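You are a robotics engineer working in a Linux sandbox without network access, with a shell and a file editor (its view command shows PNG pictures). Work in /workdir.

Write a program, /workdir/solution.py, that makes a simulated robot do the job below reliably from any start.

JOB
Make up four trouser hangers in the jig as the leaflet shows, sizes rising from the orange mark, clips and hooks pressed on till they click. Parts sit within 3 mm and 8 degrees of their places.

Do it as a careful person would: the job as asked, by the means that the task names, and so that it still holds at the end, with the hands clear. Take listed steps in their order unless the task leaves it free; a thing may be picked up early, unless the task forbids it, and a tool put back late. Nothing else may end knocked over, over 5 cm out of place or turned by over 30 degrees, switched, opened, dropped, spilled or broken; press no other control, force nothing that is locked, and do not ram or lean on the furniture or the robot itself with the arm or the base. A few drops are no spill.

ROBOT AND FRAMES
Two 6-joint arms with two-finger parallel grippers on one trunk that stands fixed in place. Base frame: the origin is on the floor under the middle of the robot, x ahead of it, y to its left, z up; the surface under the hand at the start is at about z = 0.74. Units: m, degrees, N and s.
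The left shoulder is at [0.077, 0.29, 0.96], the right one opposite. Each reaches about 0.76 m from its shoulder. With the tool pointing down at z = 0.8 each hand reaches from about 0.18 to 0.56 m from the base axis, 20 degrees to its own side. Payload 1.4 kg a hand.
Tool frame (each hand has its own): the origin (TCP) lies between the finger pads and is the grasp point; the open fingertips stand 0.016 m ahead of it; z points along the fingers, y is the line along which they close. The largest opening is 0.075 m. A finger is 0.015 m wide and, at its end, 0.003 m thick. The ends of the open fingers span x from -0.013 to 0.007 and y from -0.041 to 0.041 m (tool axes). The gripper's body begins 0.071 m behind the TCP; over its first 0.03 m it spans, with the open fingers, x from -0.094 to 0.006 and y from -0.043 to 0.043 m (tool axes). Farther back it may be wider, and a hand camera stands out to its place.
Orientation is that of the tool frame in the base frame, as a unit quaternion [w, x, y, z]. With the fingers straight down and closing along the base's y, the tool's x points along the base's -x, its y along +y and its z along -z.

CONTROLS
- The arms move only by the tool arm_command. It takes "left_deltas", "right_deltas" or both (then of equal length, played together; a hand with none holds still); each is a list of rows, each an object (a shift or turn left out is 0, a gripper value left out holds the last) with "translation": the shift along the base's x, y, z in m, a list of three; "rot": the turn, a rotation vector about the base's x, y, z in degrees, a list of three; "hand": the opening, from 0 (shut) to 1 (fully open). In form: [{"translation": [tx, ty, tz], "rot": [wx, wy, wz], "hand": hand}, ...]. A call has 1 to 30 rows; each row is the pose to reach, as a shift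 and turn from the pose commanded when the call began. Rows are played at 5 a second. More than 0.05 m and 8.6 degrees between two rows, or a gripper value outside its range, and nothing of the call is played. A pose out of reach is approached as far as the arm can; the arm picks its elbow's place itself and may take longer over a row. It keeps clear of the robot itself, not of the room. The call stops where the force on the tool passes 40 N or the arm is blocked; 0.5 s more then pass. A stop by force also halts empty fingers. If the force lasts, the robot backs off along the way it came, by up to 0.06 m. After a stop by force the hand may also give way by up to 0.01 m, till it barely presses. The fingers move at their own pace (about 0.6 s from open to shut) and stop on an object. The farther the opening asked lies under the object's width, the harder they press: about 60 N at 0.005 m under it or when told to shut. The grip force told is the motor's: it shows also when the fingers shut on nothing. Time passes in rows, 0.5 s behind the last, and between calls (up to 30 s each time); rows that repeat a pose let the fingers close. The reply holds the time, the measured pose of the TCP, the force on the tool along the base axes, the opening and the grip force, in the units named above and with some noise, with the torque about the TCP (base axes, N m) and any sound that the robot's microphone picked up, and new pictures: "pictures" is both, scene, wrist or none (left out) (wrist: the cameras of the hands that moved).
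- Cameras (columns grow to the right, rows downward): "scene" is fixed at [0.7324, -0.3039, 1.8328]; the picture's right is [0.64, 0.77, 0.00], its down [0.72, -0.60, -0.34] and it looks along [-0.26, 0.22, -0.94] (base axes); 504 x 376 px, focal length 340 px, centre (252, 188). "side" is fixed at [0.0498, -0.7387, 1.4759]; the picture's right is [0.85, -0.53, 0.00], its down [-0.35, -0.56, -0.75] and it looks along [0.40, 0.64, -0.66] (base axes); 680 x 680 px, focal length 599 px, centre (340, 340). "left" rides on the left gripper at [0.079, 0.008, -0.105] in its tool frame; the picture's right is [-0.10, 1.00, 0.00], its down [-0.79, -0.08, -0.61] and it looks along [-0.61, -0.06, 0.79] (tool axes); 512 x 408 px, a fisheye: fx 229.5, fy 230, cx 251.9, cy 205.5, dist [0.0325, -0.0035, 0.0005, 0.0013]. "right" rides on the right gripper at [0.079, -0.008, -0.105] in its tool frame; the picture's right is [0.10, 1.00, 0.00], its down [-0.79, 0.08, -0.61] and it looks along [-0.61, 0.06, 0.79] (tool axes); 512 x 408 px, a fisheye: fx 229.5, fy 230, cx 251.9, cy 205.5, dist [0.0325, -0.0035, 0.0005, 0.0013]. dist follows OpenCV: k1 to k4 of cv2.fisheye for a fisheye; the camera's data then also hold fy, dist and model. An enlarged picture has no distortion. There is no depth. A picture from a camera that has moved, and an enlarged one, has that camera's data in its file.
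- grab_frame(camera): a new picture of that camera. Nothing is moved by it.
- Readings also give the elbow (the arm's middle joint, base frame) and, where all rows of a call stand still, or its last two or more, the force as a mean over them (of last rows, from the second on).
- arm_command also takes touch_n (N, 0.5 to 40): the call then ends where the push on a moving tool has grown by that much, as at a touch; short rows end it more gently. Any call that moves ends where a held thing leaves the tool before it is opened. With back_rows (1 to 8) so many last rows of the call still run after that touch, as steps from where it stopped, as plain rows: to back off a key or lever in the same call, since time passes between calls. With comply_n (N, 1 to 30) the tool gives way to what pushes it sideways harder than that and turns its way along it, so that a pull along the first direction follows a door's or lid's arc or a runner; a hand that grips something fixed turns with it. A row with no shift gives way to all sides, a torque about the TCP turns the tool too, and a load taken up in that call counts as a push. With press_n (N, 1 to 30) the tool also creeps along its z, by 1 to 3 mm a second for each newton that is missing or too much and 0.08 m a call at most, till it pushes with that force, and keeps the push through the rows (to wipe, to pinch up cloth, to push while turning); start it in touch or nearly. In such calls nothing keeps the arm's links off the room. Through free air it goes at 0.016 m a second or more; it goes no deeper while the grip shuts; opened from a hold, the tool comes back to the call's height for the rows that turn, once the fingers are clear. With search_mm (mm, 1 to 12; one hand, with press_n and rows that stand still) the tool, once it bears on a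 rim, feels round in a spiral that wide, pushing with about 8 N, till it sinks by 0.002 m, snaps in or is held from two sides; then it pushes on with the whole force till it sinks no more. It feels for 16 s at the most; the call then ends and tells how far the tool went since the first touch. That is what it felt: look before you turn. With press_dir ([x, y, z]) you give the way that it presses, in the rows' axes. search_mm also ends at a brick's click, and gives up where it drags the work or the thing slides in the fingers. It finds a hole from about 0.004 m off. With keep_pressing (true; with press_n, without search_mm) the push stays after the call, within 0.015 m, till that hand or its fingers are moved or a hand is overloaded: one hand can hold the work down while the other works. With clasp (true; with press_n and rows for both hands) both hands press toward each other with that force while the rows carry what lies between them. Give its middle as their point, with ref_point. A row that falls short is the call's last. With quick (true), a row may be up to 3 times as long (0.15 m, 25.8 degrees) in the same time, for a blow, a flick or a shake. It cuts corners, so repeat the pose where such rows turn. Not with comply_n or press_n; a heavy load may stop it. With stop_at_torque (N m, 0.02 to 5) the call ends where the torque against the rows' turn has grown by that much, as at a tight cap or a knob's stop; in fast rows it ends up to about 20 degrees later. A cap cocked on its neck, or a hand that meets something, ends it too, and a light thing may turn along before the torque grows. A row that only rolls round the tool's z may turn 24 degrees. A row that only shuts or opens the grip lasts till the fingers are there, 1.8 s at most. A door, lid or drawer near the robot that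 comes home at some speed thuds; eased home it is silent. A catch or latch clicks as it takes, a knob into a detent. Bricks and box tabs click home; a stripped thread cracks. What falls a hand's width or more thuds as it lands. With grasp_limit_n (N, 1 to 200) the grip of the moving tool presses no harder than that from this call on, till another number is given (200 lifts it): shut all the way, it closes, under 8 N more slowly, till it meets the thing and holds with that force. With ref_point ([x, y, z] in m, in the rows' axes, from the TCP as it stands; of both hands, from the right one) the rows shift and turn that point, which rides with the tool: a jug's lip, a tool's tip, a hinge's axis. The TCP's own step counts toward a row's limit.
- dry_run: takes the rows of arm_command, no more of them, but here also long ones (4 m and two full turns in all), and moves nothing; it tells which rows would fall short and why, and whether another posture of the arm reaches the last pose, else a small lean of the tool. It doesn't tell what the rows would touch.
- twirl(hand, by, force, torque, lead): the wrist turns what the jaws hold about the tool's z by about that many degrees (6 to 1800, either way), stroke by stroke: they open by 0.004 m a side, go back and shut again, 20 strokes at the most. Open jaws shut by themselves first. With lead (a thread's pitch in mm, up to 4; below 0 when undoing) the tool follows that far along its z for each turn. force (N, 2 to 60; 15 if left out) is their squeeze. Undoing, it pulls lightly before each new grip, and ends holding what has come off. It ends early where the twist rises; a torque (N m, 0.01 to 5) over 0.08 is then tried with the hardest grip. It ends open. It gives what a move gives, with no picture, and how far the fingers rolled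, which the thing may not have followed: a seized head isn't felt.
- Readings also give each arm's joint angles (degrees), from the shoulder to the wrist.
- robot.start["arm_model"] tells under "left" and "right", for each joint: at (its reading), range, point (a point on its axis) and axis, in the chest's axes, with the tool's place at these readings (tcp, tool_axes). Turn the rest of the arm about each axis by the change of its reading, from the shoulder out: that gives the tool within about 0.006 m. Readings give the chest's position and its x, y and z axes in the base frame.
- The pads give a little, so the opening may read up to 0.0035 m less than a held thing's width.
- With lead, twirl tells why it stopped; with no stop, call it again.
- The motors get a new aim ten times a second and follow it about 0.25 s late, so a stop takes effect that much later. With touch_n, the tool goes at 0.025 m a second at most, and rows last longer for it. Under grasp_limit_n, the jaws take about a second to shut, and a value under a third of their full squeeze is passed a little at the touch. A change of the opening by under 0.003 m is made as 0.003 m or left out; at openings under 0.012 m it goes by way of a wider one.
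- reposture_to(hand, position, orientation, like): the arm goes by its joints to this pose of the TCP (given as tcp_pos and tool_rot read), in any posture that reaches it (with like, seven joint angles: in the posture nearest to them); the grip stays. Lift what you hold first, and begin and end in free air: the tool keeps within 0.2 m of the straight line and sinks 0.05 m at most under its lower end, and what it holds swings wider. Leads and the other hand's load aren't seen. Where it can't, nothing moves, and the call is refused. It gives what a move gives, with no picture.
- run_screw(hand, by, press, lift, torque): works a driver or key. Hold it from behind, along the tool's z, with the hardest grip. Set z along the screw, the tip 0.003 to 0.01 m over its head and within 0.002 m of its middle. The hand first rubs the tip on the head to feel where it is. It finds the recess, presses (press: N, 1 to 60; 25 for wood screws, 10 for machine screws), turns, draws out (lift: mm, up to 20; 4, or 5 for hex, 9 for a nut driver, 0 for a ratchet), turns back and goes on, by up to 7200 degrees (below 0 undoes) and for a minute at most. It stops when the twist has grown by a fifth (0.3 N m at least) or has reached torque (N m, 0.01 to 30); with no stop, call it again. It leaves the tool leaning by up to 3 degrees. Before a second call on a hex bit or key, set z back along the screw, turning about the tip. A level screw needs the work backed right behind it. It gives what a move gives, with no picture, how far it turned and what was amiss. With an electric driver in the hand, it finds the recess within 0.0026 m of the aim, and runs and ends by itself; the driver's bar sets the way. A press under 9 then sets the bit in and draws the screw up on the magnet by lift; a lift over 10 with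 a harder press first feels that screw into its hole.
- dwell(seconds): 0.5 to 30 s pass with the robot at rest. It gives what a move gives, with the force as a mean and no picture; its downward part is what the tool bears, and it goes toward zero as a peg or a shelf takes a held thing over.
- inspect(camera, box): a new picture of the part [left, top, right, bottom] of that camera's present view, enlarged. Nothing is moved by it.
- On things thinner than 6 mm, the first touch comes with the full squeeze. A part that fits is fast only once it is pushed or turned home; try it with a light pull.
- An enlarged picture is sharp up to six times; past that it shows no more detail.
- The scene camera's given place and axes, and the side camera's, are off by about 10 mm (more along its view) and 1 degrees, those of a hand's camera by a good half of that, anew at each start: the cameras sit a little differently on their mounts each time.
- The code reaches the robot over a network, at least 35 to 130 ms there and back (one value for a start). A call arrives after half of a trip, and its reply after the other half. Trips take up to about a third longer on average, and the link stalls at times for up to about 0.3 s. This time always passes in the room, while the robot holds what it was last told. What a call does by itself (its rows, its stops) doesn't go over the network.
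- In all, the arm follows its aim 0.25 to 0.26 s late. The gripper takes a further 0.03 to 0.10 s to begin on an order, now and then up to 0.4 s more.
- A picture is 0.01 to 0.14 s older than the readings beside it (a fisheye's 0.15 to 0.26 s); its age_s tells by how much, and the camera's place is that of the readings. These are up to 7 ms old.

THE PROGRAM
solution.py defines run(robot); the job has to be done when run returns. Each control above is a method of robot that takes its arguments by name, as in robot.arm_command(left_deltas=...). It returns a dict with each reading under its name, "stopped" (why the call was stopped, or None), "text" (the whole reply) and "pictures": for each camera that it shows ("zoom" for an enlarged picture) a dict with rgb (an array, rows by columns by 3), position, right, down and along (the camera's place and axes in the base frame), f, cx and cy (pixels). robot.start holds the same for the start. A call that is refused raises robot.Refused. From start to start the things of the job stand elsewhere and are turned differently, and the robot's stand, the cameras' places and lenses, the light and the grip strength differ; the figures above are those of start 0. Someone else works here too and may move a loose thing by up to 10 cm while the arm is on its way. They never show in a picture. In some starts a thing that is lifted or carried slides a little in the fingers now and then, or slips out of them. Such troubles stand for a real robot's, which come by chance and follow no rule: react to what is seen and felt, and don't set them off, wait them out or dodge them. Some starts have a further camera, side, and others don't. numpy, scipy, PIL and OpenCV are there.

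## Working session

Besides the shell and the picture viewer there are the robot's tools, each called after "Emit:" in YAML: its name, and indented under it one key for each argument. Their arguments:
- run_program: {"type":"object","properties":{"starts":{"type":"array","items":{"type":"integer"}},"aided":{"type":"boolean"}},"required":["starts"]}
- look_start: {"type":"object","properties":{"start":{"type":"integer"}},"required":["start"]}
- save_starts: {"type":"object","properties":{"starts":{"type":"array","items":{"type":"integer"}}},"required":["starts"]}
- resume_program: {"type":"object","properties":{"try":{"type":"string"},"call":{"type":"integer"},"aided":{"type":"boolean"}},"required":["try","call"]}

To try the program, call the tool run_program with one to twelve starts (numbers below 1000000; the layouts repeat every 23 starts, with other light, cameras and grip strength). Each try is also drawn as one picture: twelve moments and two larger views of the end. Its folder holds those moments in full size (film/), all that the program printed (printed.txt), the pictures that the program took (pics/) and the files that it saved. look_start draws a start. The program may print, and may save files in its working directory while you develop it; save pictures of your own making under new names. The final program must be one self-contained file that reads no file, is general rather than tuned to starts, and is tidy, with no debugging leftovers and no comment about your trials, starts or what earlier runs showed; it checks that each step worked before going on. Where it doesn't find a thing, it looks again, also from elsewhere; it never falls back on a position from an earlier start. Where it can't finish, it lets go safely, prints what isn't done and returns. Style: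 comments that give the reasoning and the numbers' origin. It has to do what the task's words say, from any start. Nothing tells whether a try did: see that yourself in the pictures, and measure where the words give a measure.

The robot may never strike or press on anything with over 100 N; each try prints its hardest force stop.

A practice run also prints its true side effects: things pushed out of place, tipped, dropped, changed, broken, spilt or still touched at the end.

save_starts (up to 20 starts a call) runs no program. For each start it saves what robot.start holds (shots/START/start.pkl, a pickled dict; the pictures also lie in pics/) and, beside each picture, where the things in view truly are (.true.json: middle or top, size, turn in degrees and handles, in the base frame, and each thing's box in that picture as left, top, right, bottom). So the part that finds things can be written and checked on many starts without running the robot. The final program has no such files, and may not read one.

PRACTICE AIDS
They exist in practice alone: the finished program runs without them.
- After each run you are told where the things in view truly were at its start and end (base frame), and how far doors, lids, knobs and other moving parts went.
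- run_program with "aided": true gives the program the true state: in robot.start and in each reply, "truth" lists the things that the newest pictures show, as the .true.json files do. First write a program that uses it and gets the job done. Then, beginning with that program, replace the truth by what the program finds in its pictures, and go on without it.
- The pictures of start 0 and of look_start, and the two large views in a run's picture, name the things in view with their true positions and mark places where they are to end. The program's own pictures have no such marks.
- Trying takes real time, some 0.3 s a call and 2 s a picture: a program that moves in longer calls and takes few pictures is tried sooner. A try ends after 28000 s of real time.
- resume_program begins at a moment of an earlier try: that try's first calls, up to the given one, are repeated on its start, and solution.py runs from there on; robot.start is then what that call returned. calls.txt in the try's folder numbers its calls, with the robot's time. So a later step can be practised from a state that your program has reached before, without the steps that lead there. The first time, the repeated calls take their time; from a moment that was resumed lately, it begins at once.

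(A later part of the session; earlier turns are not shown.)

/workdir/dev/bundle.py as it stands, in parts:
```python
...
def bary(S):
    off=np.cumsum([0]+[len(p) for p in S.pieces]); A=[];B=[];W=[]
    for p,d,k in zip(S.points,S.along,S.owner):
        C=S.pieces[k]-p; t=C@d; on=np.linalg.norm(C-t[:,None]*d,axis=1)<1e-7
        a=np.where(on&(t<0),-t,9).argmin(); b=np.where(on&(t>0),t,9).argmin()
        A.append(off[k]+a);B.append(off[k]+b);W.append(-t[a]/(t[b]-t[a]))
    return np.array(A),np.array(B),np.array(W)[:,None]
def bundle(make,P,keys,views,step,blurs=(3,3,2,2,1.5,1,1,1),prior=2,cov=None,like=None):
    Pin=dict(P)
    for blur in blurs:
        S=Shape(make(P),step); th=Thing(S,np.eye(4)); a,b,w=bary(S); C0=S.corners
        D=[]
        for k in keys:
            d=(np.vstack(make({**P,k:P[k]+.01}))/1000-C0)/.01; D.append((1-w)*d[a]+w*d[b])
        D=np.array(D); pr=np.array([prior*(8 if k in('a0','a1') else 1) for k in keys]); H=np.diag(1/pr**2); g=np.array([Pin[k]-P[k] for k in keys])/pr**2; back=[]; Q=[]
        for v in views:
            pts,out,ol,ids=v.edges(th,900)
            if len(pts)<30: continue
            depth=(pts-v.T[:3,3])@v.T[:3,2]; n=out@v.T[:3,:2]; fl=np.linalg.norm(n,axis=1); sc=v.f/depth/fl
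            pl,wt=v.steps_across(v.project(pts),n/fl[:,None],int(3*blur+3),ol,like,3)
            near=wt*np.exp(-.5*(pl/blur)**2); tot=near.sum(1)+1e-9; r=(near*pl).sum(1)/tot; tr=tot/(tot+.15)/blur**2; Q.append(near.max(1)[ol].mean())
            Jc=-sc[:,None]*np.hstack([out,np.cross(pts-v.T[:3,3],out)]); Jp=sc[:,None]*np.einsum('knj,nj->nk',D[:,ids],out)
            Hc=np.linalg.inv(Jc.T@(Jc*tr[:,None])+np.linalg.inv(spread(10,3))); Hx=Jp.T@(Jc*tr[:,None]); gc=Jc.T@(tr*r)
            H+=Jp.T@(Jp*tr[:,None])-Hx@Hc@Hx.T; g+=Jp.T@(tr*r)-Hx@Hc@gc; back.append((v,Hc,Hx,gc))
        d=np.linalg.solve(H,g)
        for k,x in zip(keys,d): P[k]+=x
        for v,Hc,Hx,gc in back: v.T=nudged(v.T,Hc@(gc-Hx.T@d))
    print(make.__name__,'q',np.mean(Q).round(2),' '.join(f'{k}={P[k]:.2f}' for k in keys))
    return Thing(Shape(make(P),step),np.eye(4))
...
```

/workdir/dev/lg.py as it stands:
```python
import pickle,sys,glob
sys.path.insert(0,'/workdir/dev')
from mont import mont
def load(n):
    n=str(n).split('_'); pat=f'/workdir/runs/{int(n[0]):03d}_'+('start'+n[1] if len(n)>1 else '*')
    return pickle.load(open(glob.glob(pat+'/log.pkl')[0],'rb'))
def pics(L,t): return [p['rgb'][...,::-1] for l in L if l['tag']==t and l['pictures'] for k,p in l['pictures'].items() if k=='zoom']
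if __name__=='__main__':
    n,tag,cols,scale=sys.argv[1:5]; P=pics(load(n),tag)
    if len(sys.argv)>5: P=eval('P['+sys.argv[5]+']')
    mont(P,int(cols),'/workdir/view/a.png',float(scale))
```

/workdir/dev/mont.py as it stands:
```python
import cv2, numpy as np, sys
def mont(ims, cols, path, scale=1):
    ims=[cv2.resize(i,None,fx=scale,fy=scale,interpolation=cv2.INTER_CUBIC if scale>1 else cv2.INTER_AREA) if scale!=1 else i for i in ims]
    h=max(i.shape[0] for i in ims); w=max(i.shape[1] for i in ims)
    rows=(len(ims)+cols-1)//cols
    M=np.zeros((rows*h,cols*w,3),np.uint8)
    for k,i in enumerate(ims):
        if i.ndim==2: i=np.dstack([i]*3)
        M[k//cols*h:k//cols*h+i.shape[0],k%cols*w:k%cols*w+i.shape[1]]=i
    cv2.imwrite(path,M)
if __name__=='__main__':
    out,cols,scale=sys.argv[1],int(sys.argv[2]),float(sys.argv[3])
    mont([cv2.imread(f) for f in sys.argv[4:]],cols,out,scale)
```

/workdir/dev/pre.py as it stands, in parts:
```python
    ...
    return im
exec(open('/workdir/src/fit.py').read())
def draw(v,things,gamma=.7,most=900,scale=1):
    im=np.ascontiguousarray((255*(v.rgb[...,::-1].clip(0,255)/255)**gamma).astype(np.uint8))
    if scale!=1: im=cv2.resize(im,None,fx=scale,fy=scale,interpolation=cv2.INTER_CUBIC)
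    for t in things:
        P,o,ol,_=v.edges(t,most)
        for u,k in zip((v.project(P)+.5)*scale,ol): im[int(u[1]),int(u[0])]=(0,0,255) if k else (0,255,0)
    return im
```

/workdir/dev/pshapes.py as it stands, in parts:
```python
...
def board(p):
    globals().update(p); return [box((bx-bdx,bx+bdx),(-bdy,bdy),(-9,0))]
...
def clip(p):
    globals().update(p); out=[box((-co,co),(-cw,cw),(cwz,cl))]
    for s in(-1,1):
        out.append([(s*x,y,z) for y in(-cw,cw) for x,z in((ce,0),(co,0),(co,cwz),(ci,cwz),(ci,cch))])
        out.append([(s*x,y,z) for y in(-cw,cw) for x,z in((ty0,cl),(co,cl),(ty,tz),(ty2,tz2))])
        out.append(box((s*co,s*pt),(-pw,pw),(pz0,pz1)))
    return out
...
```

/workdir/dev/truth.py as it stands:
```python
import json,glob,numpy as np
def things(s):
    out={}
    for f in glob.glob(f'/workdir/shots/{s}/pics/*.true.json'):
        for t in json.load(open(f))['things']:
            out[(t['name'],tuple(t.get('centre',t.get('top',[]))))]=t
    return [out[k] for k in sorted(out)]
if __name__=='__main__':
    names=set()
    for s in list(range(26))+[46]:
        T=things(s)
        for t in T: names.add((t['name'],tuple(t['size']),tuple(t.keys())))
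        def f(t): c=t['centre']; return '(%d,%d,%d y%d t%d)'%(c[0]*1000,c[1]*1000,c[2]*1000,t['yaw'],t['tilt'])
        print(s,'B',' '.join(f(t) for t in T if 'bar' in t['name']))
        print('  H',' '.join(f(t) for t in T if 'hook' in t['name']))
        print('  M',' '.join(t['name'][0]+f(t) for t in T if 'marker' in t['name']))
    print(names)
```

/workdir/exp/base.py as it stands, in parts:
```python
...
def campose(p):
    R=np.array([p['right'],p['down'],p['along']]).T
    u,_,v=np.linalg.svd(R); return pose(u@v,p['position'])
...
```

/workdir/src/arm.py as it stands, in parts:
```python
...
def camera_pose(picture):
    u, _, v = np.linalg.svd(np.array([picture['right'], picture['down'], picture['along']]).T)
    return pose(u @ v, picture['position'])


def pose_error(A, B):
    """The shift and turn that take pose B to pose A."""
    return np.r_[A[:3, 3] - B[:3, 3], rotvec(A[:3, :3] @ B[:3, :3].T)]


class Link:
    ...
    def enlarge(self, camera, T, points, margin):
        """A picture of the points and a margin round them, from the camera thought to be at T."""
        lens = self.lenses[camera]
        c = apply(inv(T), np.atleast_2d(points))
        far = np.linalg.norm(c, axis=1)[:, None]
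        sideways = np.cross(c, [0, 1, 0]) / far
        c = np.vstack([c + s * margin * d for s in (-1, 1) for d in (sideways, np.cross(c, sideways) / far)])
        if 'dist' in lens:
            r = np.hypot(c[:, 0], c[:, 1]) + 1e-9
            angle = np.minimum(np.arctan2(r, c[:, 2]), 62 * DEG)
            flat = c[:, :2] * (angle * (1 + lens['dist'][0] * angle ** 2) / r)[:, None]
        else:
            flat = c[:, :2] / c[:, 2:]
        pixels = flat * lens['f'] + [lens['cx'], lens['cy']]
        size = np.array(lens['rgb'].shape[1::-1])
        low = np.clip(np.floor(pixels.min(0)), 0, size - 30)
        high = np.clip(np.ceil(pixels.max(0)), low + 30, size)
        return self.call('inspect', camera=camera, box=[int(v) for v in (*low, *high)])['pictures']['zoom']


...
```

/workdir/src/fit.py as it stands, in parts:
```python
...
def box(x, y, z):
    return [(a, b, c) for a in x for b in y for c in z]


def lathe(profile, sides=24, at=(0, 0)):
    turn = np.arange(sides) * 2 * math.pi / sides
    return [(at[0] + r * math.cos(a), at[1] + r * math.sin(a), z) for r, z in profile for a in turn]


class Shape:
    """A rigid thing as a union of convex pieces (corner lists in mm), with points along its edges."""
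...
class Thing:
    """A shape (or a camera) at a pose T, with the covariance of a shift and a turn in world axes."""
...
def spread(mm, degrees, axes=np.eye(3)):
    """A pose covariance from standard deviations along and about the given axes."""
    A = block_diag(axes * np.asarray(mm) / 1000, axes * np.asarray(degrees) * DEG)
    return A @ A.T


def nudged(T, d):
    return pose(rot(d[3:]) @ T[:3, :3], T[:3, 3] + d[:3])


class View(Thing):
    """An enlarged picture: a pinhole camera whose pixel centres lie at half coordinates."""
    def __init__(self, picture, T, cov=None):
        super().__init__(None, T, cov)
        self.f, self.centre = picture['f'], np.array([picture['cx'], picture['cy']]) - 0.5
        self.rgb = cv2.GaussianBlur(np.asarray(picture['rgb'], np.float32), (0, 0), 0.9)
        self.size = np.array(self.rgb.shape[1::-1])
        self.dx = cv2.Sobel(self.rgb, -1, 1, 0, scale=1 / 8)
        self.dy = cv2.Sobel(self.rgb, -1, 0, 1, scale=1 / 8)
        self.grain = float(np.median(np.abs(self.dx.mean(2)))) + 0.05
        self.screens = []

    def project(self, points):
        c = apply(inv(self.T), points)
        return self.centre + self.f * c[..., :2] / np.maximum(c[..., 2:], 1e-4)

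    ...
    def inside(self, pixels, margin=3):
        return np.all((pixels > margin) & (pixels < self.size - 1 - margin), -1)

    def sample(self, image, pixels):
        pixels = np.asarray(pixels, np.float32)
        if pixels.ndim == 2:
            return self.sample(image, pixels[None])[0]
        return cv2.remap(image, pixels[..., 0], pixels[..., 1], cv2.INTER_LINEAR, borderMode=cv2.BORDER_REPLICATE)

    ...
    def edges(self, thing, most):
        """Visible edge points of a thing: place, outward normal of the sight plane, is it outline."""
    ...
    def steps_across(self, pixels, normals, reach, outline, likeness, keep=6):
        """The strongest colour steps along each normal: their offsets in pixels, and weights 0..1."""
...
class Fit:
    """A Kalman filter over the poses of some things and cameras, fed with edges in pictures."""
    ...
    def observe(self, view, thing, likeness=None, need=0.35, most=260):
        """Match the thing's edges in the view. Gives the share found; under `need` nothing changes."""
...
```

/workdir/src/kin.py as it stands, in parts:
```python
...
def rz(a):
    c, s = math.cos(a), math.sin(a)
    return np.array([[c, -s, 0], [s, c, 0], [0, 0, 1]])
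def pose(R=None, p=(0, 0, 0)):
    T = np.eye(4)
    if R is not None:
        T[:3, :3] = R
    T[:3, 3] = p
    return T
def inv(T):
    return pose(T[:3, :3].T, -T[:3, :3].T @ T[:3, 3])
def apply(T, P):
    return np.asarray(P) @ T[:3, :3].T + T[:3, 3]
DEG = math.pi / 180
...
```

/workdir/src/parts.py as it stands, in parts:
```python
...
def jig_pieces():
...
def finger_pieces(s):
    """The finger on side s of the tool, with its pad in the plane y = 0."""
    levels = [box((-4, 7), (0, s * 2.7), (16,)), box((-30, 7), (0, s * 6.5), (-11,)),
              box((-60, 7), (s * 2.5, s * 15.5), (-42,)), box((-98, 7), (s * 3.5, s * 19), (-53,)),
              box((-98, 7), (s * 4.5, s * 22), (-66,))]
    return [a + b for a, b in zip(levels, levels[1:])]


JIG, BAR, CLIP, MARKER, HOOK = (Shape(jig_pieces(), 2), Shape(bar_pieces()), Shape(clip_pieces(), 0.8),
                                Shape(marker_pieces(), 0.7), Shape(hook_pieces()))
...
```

```bash
cd /workdir && cat > dev/fing.py <<'E'
exec(open('/workdir/dev/bundle.py').read()); exec(open('/workdir/src/parts.py').read()); exec(open('/workdir/src/arm.py').read())
P=dict(xf0=5.5,xb0=-2.5,t0=2.,z1=14.3,xb1=-4.5,t1=2.6,zk=0,xbk=-13,z2=-11,xb2=-25,t2=6.3,xb3=-60,i3=2.5,t3=15.5,xf3=7,i2=0.01)
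keys=list(P)
def fing(p,g):
    globals().update(p); out=[]
    for s in(-1,1):
        tk=t1+(t2-t1)*(zk-z1)/(z2-z1)
        lv=[box((xb0,xf0),(0,s*t0),(16,))+box((xb1,7),(0,s*t1),(z1,)),box((xbk,7),(0,s*tk),(zk,)),box((xb2,7),(s*i2,s*t2),(z2,)),box((xb3,xf3),(s*i3,s*t3),(-42,))]
        out+=[np.array(a+b)+[0,s*g*500,0] for a,b in zip(lv,lv[1:])]
    return out
groups=[]
for f in sorted(glob.glob('/workdir/runs/0[01][923]_*/log.pkl'))[:16]:
    L=pickle.load(open(f,'rb'))
    for s in('left','right'):
        ls=[l for l in L if 'mount' in l and l['cam']==s]
        if ls: groups.append(dict(T0=ls[0]['mount'],T=ls[0]['mount'],cov=spread(5,.6),pics=[(l['pictures']['zoom'],g) for l,g in zip(ls,(.07,.03,.008))]))
    for l in L:
        if 'rel' in l: groups.append(dict(T0=l['rel'],T=l['rel'],cov=spread(12,4),pics=[(l['pictures']['zoom'],.02)],o=1))
for blur in(0,3,2,1.5,1,1):
    S={g:Shape(fing(P,g),.5) for g in(.07,.03,.008,.02)}; D={}
    for g in S:
        a,b,w=bary(S[g]); D[g]=np.array([(1-w)*d[a]+w*d[b] for k in keys for d in[(np.vstack(fing({**P,k:P[k]+.01},g))/1000-S[g].corners)/.01]])
    H=np.eye(len(keys))/4; gr=np.zeros(len(keys)); back=[]; Q=[]
    for G in groups:
        Hc=np.linalg.inv(G['cov']); gc=Hc@pose_error(G['T0'],G['T']); Hx=0; cov=G['cov']
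        for p,g in G['pics']:
            v=View(p,G['T'],cov); th=Thing(S[g],np.eye(4))
            if not blur:
                if 'o' in G:
                    v.cov=spread(0,0); th.cov=spread(12,3); q=Fit(th).observe(v,th,need=.1); v.T=inv(th.T)@v.T; print(q)
                else: Fit(v).observe(v,th)
                G['T']=v.T; cov=v.cov+spread(1,.2); continue
            pts,out,ol,ids=v.edges(th,600)
            depth=(pts-v.T[:3,3])@v.T[:3,2]; n=out@v.T[:3,:2]; fl=np.linalg.norm(n,axis=1); sc=v.f/depth/fl
            pl,wt=v.steps_across(v.project(pts),n/fl[:,None],int(3*blur+3),ol,None,3)
            near=wt*np.exp(-.5*(pl/blur)**2); tot=near.sum(1)+1e-9; r=(near*pl).sum(1)/tot; tr=tot/(tot+.15)/blur**2*ol; Q.append(near.max(1)[ol].mean())
            Jc=-sc[:,None]*np.hstack([out,np.cross(pts-v.T[:3,3],out)]); Jp=sc[:,None]*np.einsum('knj,nj->nk',D[g][:,ids],out)
            Hc=Hc+Jc.T@(Jc*tr[:,None]); Hx=Hx+Jp.T@(Jc*tr[:,None]); gc=gc+Jc.T@(tr*r); H+=Jp.T@(Jp*tr[:,None]); gr+=Jp.T@(tr*r)
        if blur: Hc=np.linalg.inv(Hc); H-=Hx@Hc@Hx.T; gr-=Hx@Hc@gc; back.append((G,Hc,Hx,gc))
    if blur:
        d=np.linalg.solve(H,gr)
        for k,x in zip(keys,d): P[k]+=x
        for G,Hc,Hx,gc in back: G['T']=nudged(G['T'],Hc@(gc-Hx.T@d))
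print(np.mean(Q),np.min(Q),{k:round(float(v),2) for k,v in P.items()})
E=np.array([pose_error(G['T'],G['T0'])*[1000,1000,1000,57,57,57] for G in groups if 'o' not in G]); print(E.mean(0),E.std(0),len(E))
O=[G for G in groups if 'o' in G]
mont([draw(View(G['pics'][k][0],G['T']),[Thing(S[G['pics'][k][1]],np.eye(4))],.5) for G,k in((groups[0],2),(O[2],0),(O[3],0))],3,'/workdir/view/a.png')
E
python3 dev/fing.py
```

```text
0.22414839102456405
0.21187932673776083
0.07097706804127189
0.10389970143407151
0.6242150466507779 0.008828765755975902 {'xf0': 13.03, 'xb0': 6.06, 't0': 3.19, 'z1': 14.95, 'xb1': -3.79, 't1': 2.61, 'zk': 3.21, 'xbk': -14.77, 'z2': -11.45, 'xb2': -26.47, 't2': 7.8, 'xb3': -53.52, 'i3': 2.64, 't3': 15.57, 'xf3': 13.63, 'i2': 0.66}
[ 1.9811 -0.0439  2.7743 -0.0558 -1.4178  0.0237] [4.8602 2.8541 4.7296 0.3485 0.3765 0.3758] 32
```

View /workdir/view/a.png

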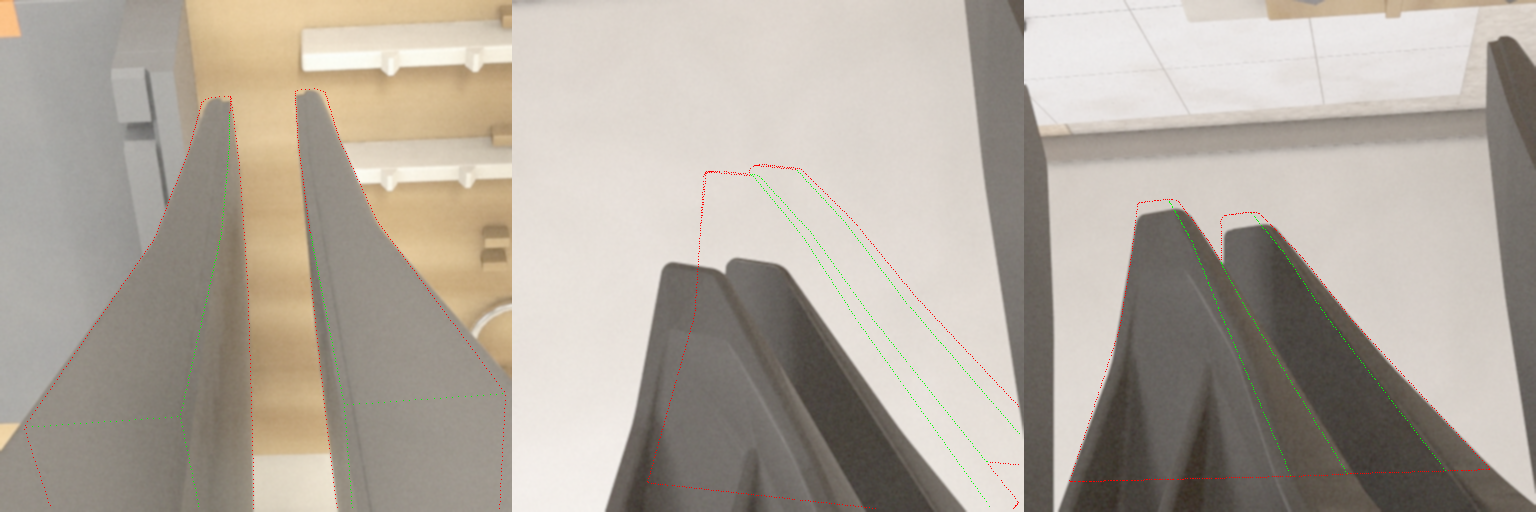

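```bash
cd /workdir && python3 - <<'E'
s=open('dev/fing.py').read()
a=s.index('P=dict'); b=s.index('groups=[]')
s=s[:a]+'''P=dict(z1=14.5,xb1=-4.5,t1=2.6,z2=-11,xb2=-30,t2=6.3,xb3=-60,i3=2.5,t3=15.5,i2=0.3,i1=0.)
keys=list(P)
def fing(p,g):
    globals().update(p); out=[]
    for s in(-1,1):
        lv=[box((xb1,7),(s*i1,s*t1),(z1,)),box((xb2,7),(s*i2,s*t2),(z2,)),box((xb3,7),(s*i3,s*t3),(-42,))]
        out+=[np.array(a+b)+[0,s*g*500,0] for a,b in zip(lv,lv[1:])]
    return out
'''+s[b:]
s=s.replace("if 'rel' in l:","if 0:").replace('/blur**2*ol','/blur**2*ol*.1').replace('[:16]','')
s=s.replace("((groups[0],2),(O[2],0),(O[3],0))","((groups[0],2),(groups[5],0),(groups[9],1))")
s=s.replace("O=[G","print(np.sqrt(np.diag(back[0][1]))*[1000,1000,1000,57,57,57]);O=[G")
open('dev/fing.py','w').write(s)
E
python3 dev/fing.py
```

```text
0.6273179118059546 0.39128427305549174 {'z1': 10.27, 'xb1': -5.46, 't1': 2.87, 'z2': -15.62, 'xb2': -26.85, 't2': 7.51, 'xb3': -51.36, 'i3': 2.47, 't3': 17.86, 'i2': 0.57, 'i1': -0.08}
[ 0.13    0.2689 -3.4803 -0.0767 -0.1727  0.0186] [4.8569 3.6355 5.5511 0.3144 0.34   0.3528] 46
[0.3067 0.2131 0.3071 0.0753 0.1766 0.0723]
```

View /workdir/view/a.png

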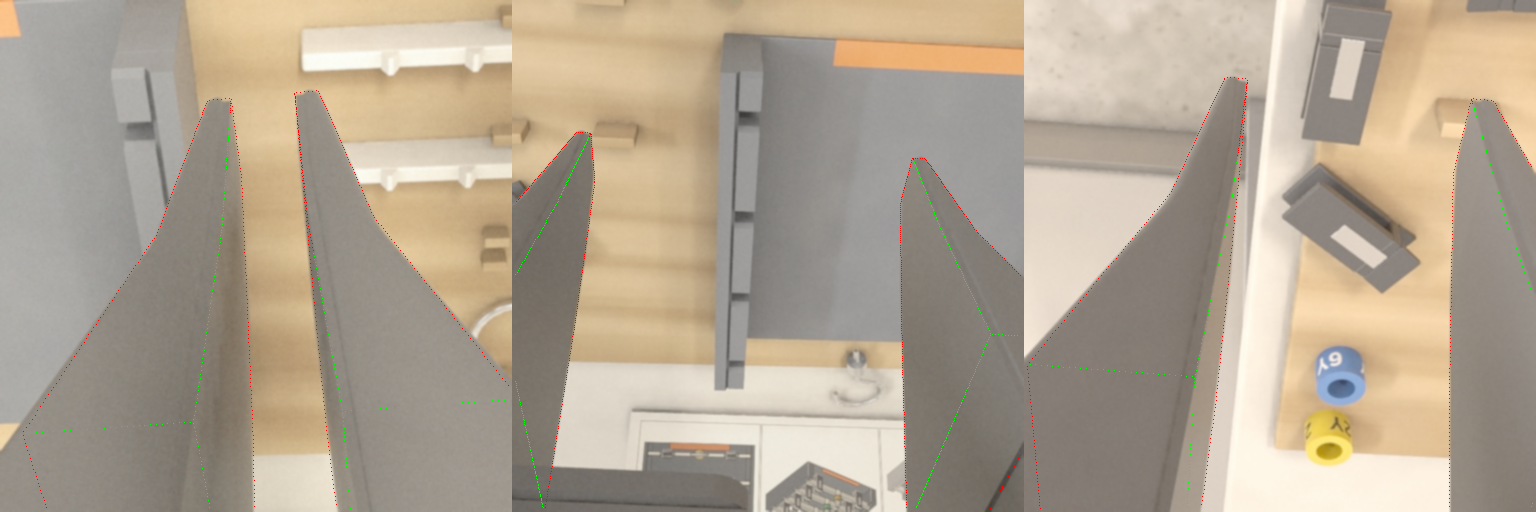

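```bash
cd /workdir && python3 - <<'E'
s=open('src/parts.py').read()
a=s.index('    levels = [box((-4'); b=s.index('    return [a + b for a, b in zip(levels')
s=s[:a]+'''    levels = [box((back, 7), (s * inner, s * outer), (z,)) for z, back, inner, outer in (
        (14.5, -5.5, 0, 2.9), (-11.4, -26.9, 0.5, 7.5), (-37.8, -51.4, 2.5, 17.9), (-53, -98, 3.5, 23), (-71, -98, 4, 24))]
'''+s[b:]
open('src/parts.py','w').write(s)
E
cat > dev/top.py <<'E'
exec(open('/workdir/dev/pre.py').read()); exec(open('/workdir/src/parts.py').read()); exec(open('/workdir/src/arm.py').read())
def topview(v,x0,y0,nx,ny,res,z):
    X,Y=np.meshgrid(x0+res*np.arange(nx),y0+res*np.arange(ny),indexing='ij')
    u=v.project(np.dstack([X,Y,np.full_like(X,z)])); return v.sample(v.rgb,u),v.inside(u,0)
D={}
for s in range(23):
    L=pickle.load(open(glob.glob(f'/workdir/runs/0[01][923]_start{s}/log.pkl')[-1] if s>1 else f'/workdir/runs/009_start{s}/log.pkl','rb'))
    S=[l['pictures'] for l in L if l['tag']=='survey' and l['pictures']]
    D[s]=dict(full=S[0]['scene'],tiles=[p['zoom'] for p in S[1:]])
pickle.dump(D,open('/workdir/dev/survey.pkl','wb'))
out=[]
for s in range(23):
    p=D[s]['full']; T=campose(p); full=View(p,T); base,m=topview(full,.1,-.62,720,1240,.001,.752); top=base*m[...,None]
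    for t in D[s]['tiles']:
        im,m=topview(View(t,T),.1,-.62,720,1240,.001,.752)
        if m.sum()>100: top[m]=(im*(base[m].mean(0)/im[m].mean(0)))[m]
    cv2.imwrite(f'/workdir/view/top{s}.png',top[::-1,::-1,::-1].clip(0,255).astype(np.uint8))
E
python3 dev/top.py; python3 dev/mont.py view/a.png 3 .42 view/top{2,4,5,8,13,15,16,19,20}.png
```

```text
(no output)
```

View /workdir/view/a.png

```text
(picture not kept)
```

```bash
cd /workdir && cat > /tmp/a.py <<'E'
import sys; sys.path.insert(0,'/workdir/dev')
from mont import *; from truth import things
out=[]
for s in range(23):
    b=[t for t in things(s) if 'bar' in t['name']]; ys=[t['centre'][1] for t in b]; y=max(ys,key=ys.count); x=[t['centre'][0] for t in b if t['centre'][1]==y and t['tilt']==0][0]
    x0=x-.052*round(((x*1000-235+.1)%50)/2)
    im=np.pad(cv2.imread(f'view/top{s}.png'),((100,100),(100,100),(0,0))); r=int((.82-x0-.345)*1000)+100; c=int((.62-y-.18)*1000)+100
    o=im[r:r+200,c:c+380].copy(); cv2.putText(o,str(s),(2,14),0,.5,(255,0,255),1); out.append(o)
mont(out,4,'view/a.png')
E
python3 /tmp/a.py
```

```text
Traceback (most recent call last):
  File "/tmp/a.py", line 8, in <module>
    o=im[r:r+200,c:c+380].copy(); cv2.putText(o,str(s),(2,14),0,.5,(255,0,255),1); out.append(o)
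                                  ~~~~~~~~~~~^^^^^^^^^^^^^^^^^^^^^^^^^^^^^^^^^^^^
cv2.error: OpenCV(4.12.0) :-1: error: (-5:Bad argument) in function 'putText'
> Overload resolution failed:
>  - Layout of the output array img is incompatible with cv::Mat
>  - Expected Ptr<cv::UMat> for argument 'img'
```

View /workdir/view/a.png

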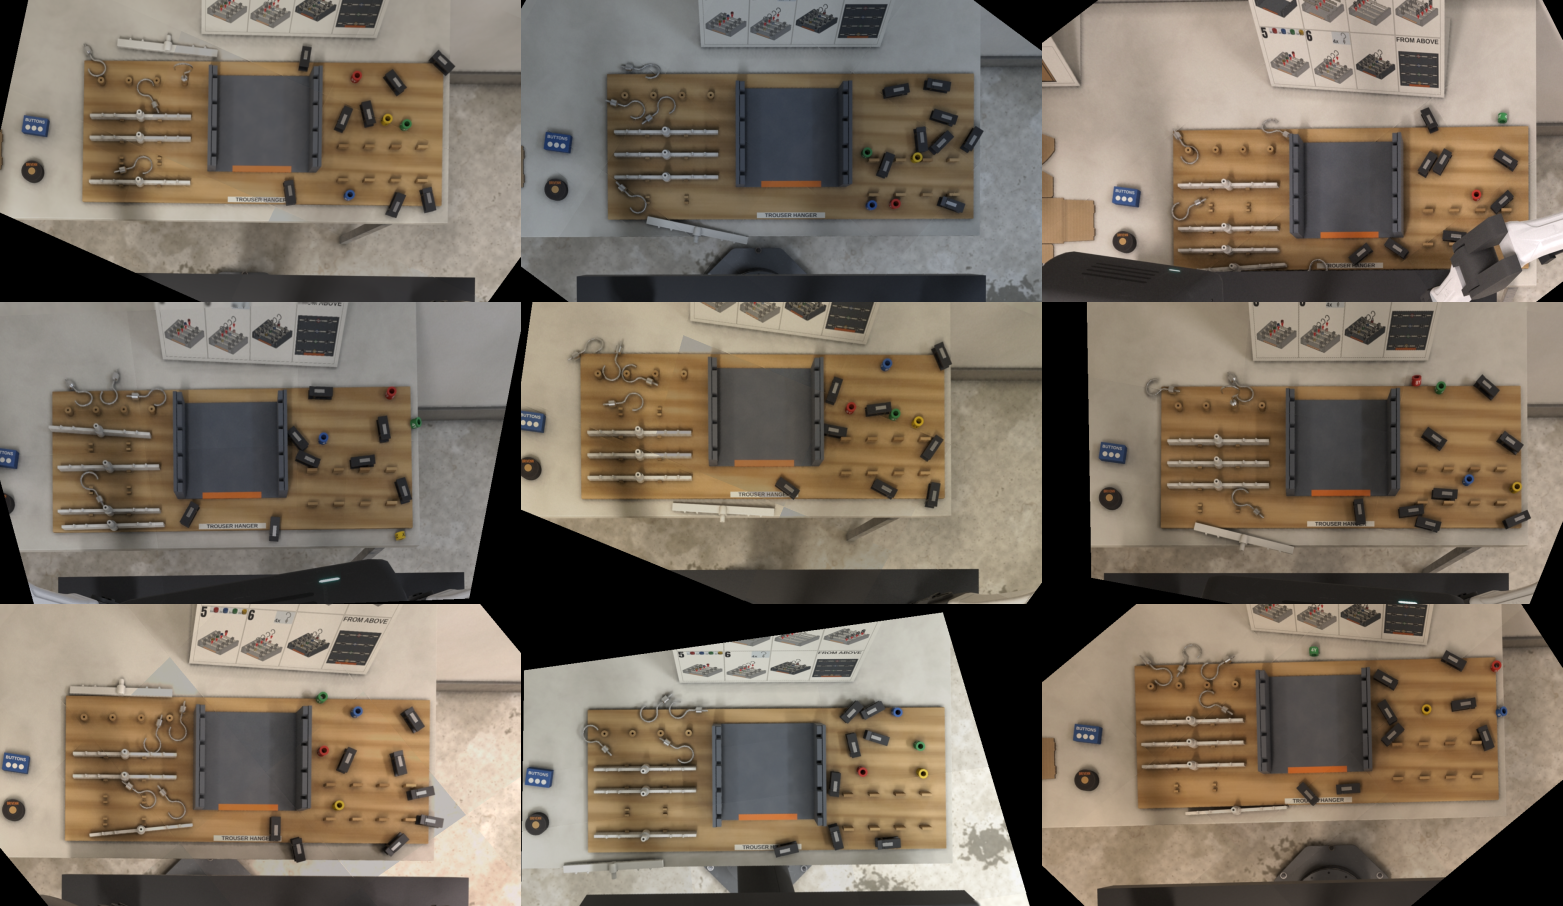

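```bash
cd /workdir
cat > src/survey.py <<'E'

# ---------------------------------------------------------------- finding things from above
BOARD_TOP, TABLE_TOP = 0.749, 0.739
BOARD = Shape([box((-170, 170), (-430, 430), (-10, 0))], 6)


def ramp(value, zero, one):
    return np.clip((value - zero) / (one - zero), 0, 1)


def tints(rgb):
    """Log ratios red/green and green/blue, which light and shade leave alone."""
    logs = np.log(np.maximum(rgb, 0) + 6)
    return logs[..., 0] - logs[..., 1], logs[..., 1] - logs[..., 2]


def from_above(views, frame, half, pixel):
    """Pictures from one spot as a single one that looks straight down on a rectangle about `frame`.

    Rows run along the frame's x, columns along its y. Later pictures add detail to the first.
    """
    eye = apply(inv(frame), views[0].T[:3, 3])
    x, y = np.meshgrid(*(np.arange(-h, h, pixel) for h in half), indexing='ij')
    ground = apply(frame, np.dstack([x, y, np.zeros_like(x)]))
    image = None
    for view in views:
        pixels = view.project(ground)
        rgb, shown = view.sample(view.raw, pixels).astype(np.float32), view.inside(pixels, 0)
        if image is None:
            first, image, covered = rgb, rgb.copy(), shown
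        elif shown.any():
            # Each picture has its own exposure: give it the broad light of the first.
            light = [cv2.blur(a * shown[..., None], (45, 45)) + 1e-3 for a in (first, rgb)]
            image[shown] = (rgb * light[0] / light[1])[shown]
    picture = {'rgb': image, 'f': eye[2] / pixel, 'cx': (eye[1] + half[1]) / pixel + 0.5, 'cy': (eye[0] + half[0]) / pixel + 0.5}
    top = View(picture, frame @ pose(np.array([[0, 1, 0], [1, 0, 0], [0, 0, -1]]), eye))
    top.ground, top.pixel, top.covered = ground, pixel, covered
    return top


def spot_jig(view):
    """Likely poses of the jig, best first: an orange strip at the edge of a dark square."""
    top = from_above([view], pose(None, (0.45, 0, BOARD_TOP)), (0.4, 0.5), 0.002)
    redness, light = tints(top.rgb)[0] * top.covered, np.log(top.rgb[..., 0] + 6)
    u, v = np.meshgrid(*[np.arange(-190, 191, 2)] * 2, indexing='ij')
    found = []
    for yaw in np.arange(-24, 25, 3) * DEG:
        x, y = u * math.cos(yaw) + v * math.sin(yaw), np.abs(v * math.cos(yaw) - u * math.sin(yaw))
        strip, square = np.maximum(np.abs(x + 108) - 7, y - 70), np.maximum(np.abs(x) - 115, y - 130)
        score = 0
        for image, weight, distance in ((redness, 1, strip), (light, -0.25, square)):
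            inner, outer = distance < 0, (distance > 2) & (distance < 16)
            score += weight * cv2.filter2D(image, -1, (inner / inner.sum() - outer / outer.sum()).astype(np.float32))
        best = np.unravel_index(np.argmax(score), score.shape)
        found.append((score[best], pose(rz(yaw), top.ground[best])))
    return [T for _, T in sorted(found, key=lambda f: -f[0])]


def levelled(T, z):
    return pose(rz(math.atan2(T[1, 0], T[0, 0])), (*T[:2, 3], z))


def darker_inside(inside, outside):
    return 0.15 + 0.85 * ramp(np.log((outside[..., 0] + 6) / (inside[..., 0] + 6)), -0.1, 0.1)
E
python3 - <<'E'
s=open('src/fit.py').read()
s=s.replace("""        self.rgb = cv2.GaussianBlur(np.asarray(picture['rgb'], np.float32), (0, 0), 0.9)""","""        self.raw = np.asarray(picture['rgb'], np.float32)
        self.rgb = cv2.GaussianBlur(self.raw, (0, 0), 0.9)""")
open('src/fit.py','w').write(s)
E
cat > dev/lib.py <<'E'
import sys,time,pickle,glob
sys.path.insert(0,'/workdir/dev')
from lg import *
from truth import things
import os
for _f in 'kin fit parts arm survey plan'.split():
    if os.path.exists(f'/workdir/src/{_f}.py'): exec(compile(open(f'/workdir/src/{_f}.py').read(),_f+'.py','exec'))
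np.set_printoptions(precision=2,suppress=True,linewidth=170)
U=np.array([1000,1000,1000,57.3,57.3,57.3])
def draw(v,things,gamma=.7,most=900,scale=1):
    im=np.ascontiguousarray((255*(v.raw[...,::-1].clip(0,255)/255)**gamma).astype(np.uint8))
    if scale!=1: im=cv2.resize(im,None,fx=scale,fy=scale,interpolation=cv2.INTER_CUBIC)
    for t in things:
        P,o,ol,_=v.edges(t,most)
        for u,k in zip((v.project(P)+.5)*scale,ol): im[int(u[1]),int(u[0])]=(0,0,255) if k else (0,255,0)
    return im
E
cat > dev/s1.py <<'E'
exec(open('/workdir/dev/lib.py').read())
D=pickle.load(open('/workdir/dev/survey.pkl','rb')); R={}; out=[]
for s,d in D.items():
    t0=time.time(); C=camera_pose(d['full']); J0=spot_jig(View(d['full'],C))[0]
    def top(F,half,px): return from_above([View(p,C) for p in [d['full']]+d['tiles']],F,half,px)
    v=top(J0,(.2,.2),.0008); ray=J0[:3,3]-C[:3,3]; ray=np.r_[ray,0,0,0]*.015
    J=Thing(JIG,J0,spread((3,4,1),1.3)+np.outer(ray,ray)); q=Fit(J).observe(v,J,darker_inside)
    L=levelled(pose(J.T[:3,:3],J0[:3,3]),BOARD_TOP); C=L@inv(J.T)@C; e=pose_error(J.T,J0)*U; J.T=L
    v=top(L,(.25,.48),.001); B=Thing(BOARD,L@pose(None,(-.02,0,0)),spread((4,4,1.5),(.3,.3,1))); v.screens=[J]; qb=Fit(B).observe(v,B)
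    print(s,round(q,2),e,round(qb,2),pose_error(inv(L)@B.T,np.eye(4))*U,round(time.time()-t0,1))
    B=levelled(B.T,BOARD_TOP); v=top(B,(.28,.52),.0008); R[s]=dict(J=L,B=B,C=C)
    out.append(v.raw.clip(0,255).astype(np.uint8))
pickle.dump(R,open('/workdir/dev/frames.pkl','wb')); pickle.dump(out,open('/tmp/tops.pkl','wb'))
mont([o[425:675,775:1250][::-1,::-1,::-1] for o in out],4,'/workdir/view/a.png',.8)
E
python3 dev/s1.py
```

```text
0 0.37 [ 3.39 -3.05 10.05  0.69 -0.35 -0.7 ] 0.66 [-20.23  -0.59  -0.87  -0.02  -0.06   0.02] 1.6
1 0.62 [-1.91 -1.68  5.4  -0.5  -0.18  0.52] 0.44 [-20.11   2.76   0.57  -0.58   0.13   0.04] 1.2
2 0.69 [ 0.13  0.35 -3.11 -0.41 -0.   -0.76] 0.62 [-20.24  -0.16  -0.8   -0.22   0.15  -0.03] 1.3
3 0.45 [ -3.78   0.14 -10.89  -0.37  -0.55   0.49] 0.6 [-20.25   0.25  -0.43   0.07  -0.37  -0.02] 1.1
4 0.6 [-3.04  4.9  19.81 -0.09 -1.06  0.13] 0.59 [-20.21   1.13  -1.09  -0.02   0.18   0.  ] 1.4
5 0.5 [  2.39   2.16 -14.29  -1.04  -0.3    0.18] 0.47 [-17.57   0.11   0.44  -0.27  -0.29  -0.15] 1.3
6 0.57 [ 3.78  3.99  5.17  1.96  0.78 -0.7 ] 0.56 [-23.7  -10.65  -0.21   0.34  -0.15   0.05] 1.1
7 0.46 [-2.12 -3.31  4.68  0.79 -0.64  0.24] 0.59 [-19.53  -0.47  -2.55  -0.     0.42  -0.  ] 1.3
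8 0.56 [-0.44 -1.61 -2.31 -0.25  0.93  0.65] 0.62 [-19.48   0.14  -0.45  -0.07   0.01  -0.04] 1.2
9 0.58 [  4.31  -0.59 -20.21  -0.36  -0.39   0.08] 0.61 [-19.12   0.56   0.55  -0.02  -0.35   0.04] 1.1
10 0.53 [-1.79 -0.48 15.11 -0.61 -0.97  1.06] 0.48 [-19.9    2.39  -0.3   -0.37   0.22   0.06] 1.3
11 0.53 [-4.3  -5.67 31.37  0.24 -1.89 -0.48] 0.52 [-19.19   2.07   0.86  -0.05  -0.2    0.04] 1.3
12 0.58 [-0.43 -3.6  -2.2  -0.   -1.21 -0.56] 0.51 [-19.94   2.87   0.34  -0.43   0.19   0.05] 1.2
13 0.59 [-6.06  1.76 12.87  0.93 -0.24  0.3 ] 0.57 [-19.53  -0.52   0.58   0.33  -0.2   -0.02] 1.2
14 0.39 [ -1.97   1.6  -11.16   1.43  -0.59  -0.  ] 0.62 [-22.33  -3.33  -2.75  -0.22   0.03  -0.01] 1.2
15 0.71 [-1.65  1.9  -0.1  -0.24  0.75 -0.03] 0.59 [-19.28  -0.55  -0.88   0.11   0.02   0.01] 1.2
16 0.62 [-2.32  3.17 15.29  0.69 -0.48 -0.44] 0.59 [-19.46  -0.13  -2.08  -0.17   0.16  -0.01] 1.3
17 0.55 [ 1.1  -2.97 -7.22  0.08 -0.31 -0.74] 0.53 [-19.47  -0.44  -0.69  -0.02   0.36   0.04] 1.2
18 0.64 [-1.31  2.36 -0.28 -0.51  0.62  0.35] 0.53 [-19.57  -0.12  -1.45  -0.16   0.34  -0.05] 1.0
19 0.45 [-0.99 -0.31 -6.37  0.52  0.65  0.35] 0.62 [-20.32   0.57  -0.65   0.04  -0.26   0.03] 1.0
20 0.53 [-0.99 -4.31  3.61  0.1  -0.76 -1.65] 0.53 [-20.16   0.16  -1.27   0.03   0.58   0.02] 1.1
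21 0.41 [ -3.87   0.08 -18.59  -0.3    0.28   0.48] 0.64 [-20.06  -0.59  -0.03  -0.08  -0.11   0.  ] 1.1
22 0.59 [ 0.59  0.65 -4.09 -1.06 -0.37  0.88] 0.52 [-20.43  -0.37  -0.21  -0.05   0.12   0.11] 1.1
```

View /workdir/view/a.png

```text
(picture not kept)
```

```bash
cd /workdir
cat > dev/s2.py <<'E'
exec(open('/workdir/dev/bundle.py').read()); exec(open('/workdir/dev/lib.py').read())
D=pickle.load(open('/workdir/dev/survey.pkl','rb')); R=pickle.load(open('/workdir/dev/frames.pkl','rb'))
P=dict(bx=-20,bdx=170,bdy=430,sx=96,sy=190,sd=66.7,sr=8,sh=20,px1=-56,px2=-137,py=-192,pd=63,pw=11,pt=3,ph=25,rx0=-145,ry0=290,rd=45,ri=4,ro=10,rw=5,rh=8)
def fixture(p):
    globals().update(p)
    return jig_pieces()+[box((bx-bdx,bx+bdx),(-bdy,bdy),(-10,0))]+[lathe([(sr,0),(sr,sh)],16,(sx,sy+k*sd)) for k in range(4)]+[lathe([(2.6,1),(2.6,sh+.3)],12,(sx,sy+k*sd)) for k in range(4)]+[box((x-pt,x+pt),(py-k*pd-pw,py-k*pd+pw),(0,ph)) for k in range(4) for x in(px1,px2)]+[box((rx0+52*k+s*ri,rx0+52*k+s*ro),(ry0+t*rd-rw,ry0+t*rd+rw),(0,rh)) for k in range(4) for s in(-1,1) for t in(-1,1)]
th=Thing(Shape(fixture(P)[:len(jig_pieces())+1],2),np.eye(4)); views=[]
for s in (0,1,2,3,4,8,9,10,15,16,19,22):
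    d=D[s]; C=inv(R[s]['J'])@R[s]['C']; v=from_above([View(p,C) for p in [d['full']]+d['tiles']],pose(None,(-.02,0,0)),(.2,.45),.0008); v.cov=spread(8,.5); v.ground=None
    t=Thing(th.shape,np.eye(4),spread(3,.4)); q=Fit(t).observe(v,t,most=500); v.T=inv(t.T)@v.T; views.append(v)
t=bundle(fixture,P,list(P),views,2,(5,4,3,2,1.5,1,1),4)
mont([draw(views[k],[t],most=4000)[::-1,::-1] for k in(0,9)],1,'/workdir/view/a.png')
E
python3 dev/s2.py
```

```text
fixture q 0.6 bx=-20.19 bdx=169.47 bdy=429.60 sx=95.17 sy=187.04 sd=66.00 sr=7.66 sh=15.40 px1=-55.06 px2=-135.05 py=-190.07 pd=61.99 pw=11.91 pt=3.10 ph=17.95 rx0=-144.82 ry0=289.04 rd=44.96 ri=4.92 ro=5.46 rw=5.73 rh=11.12
```

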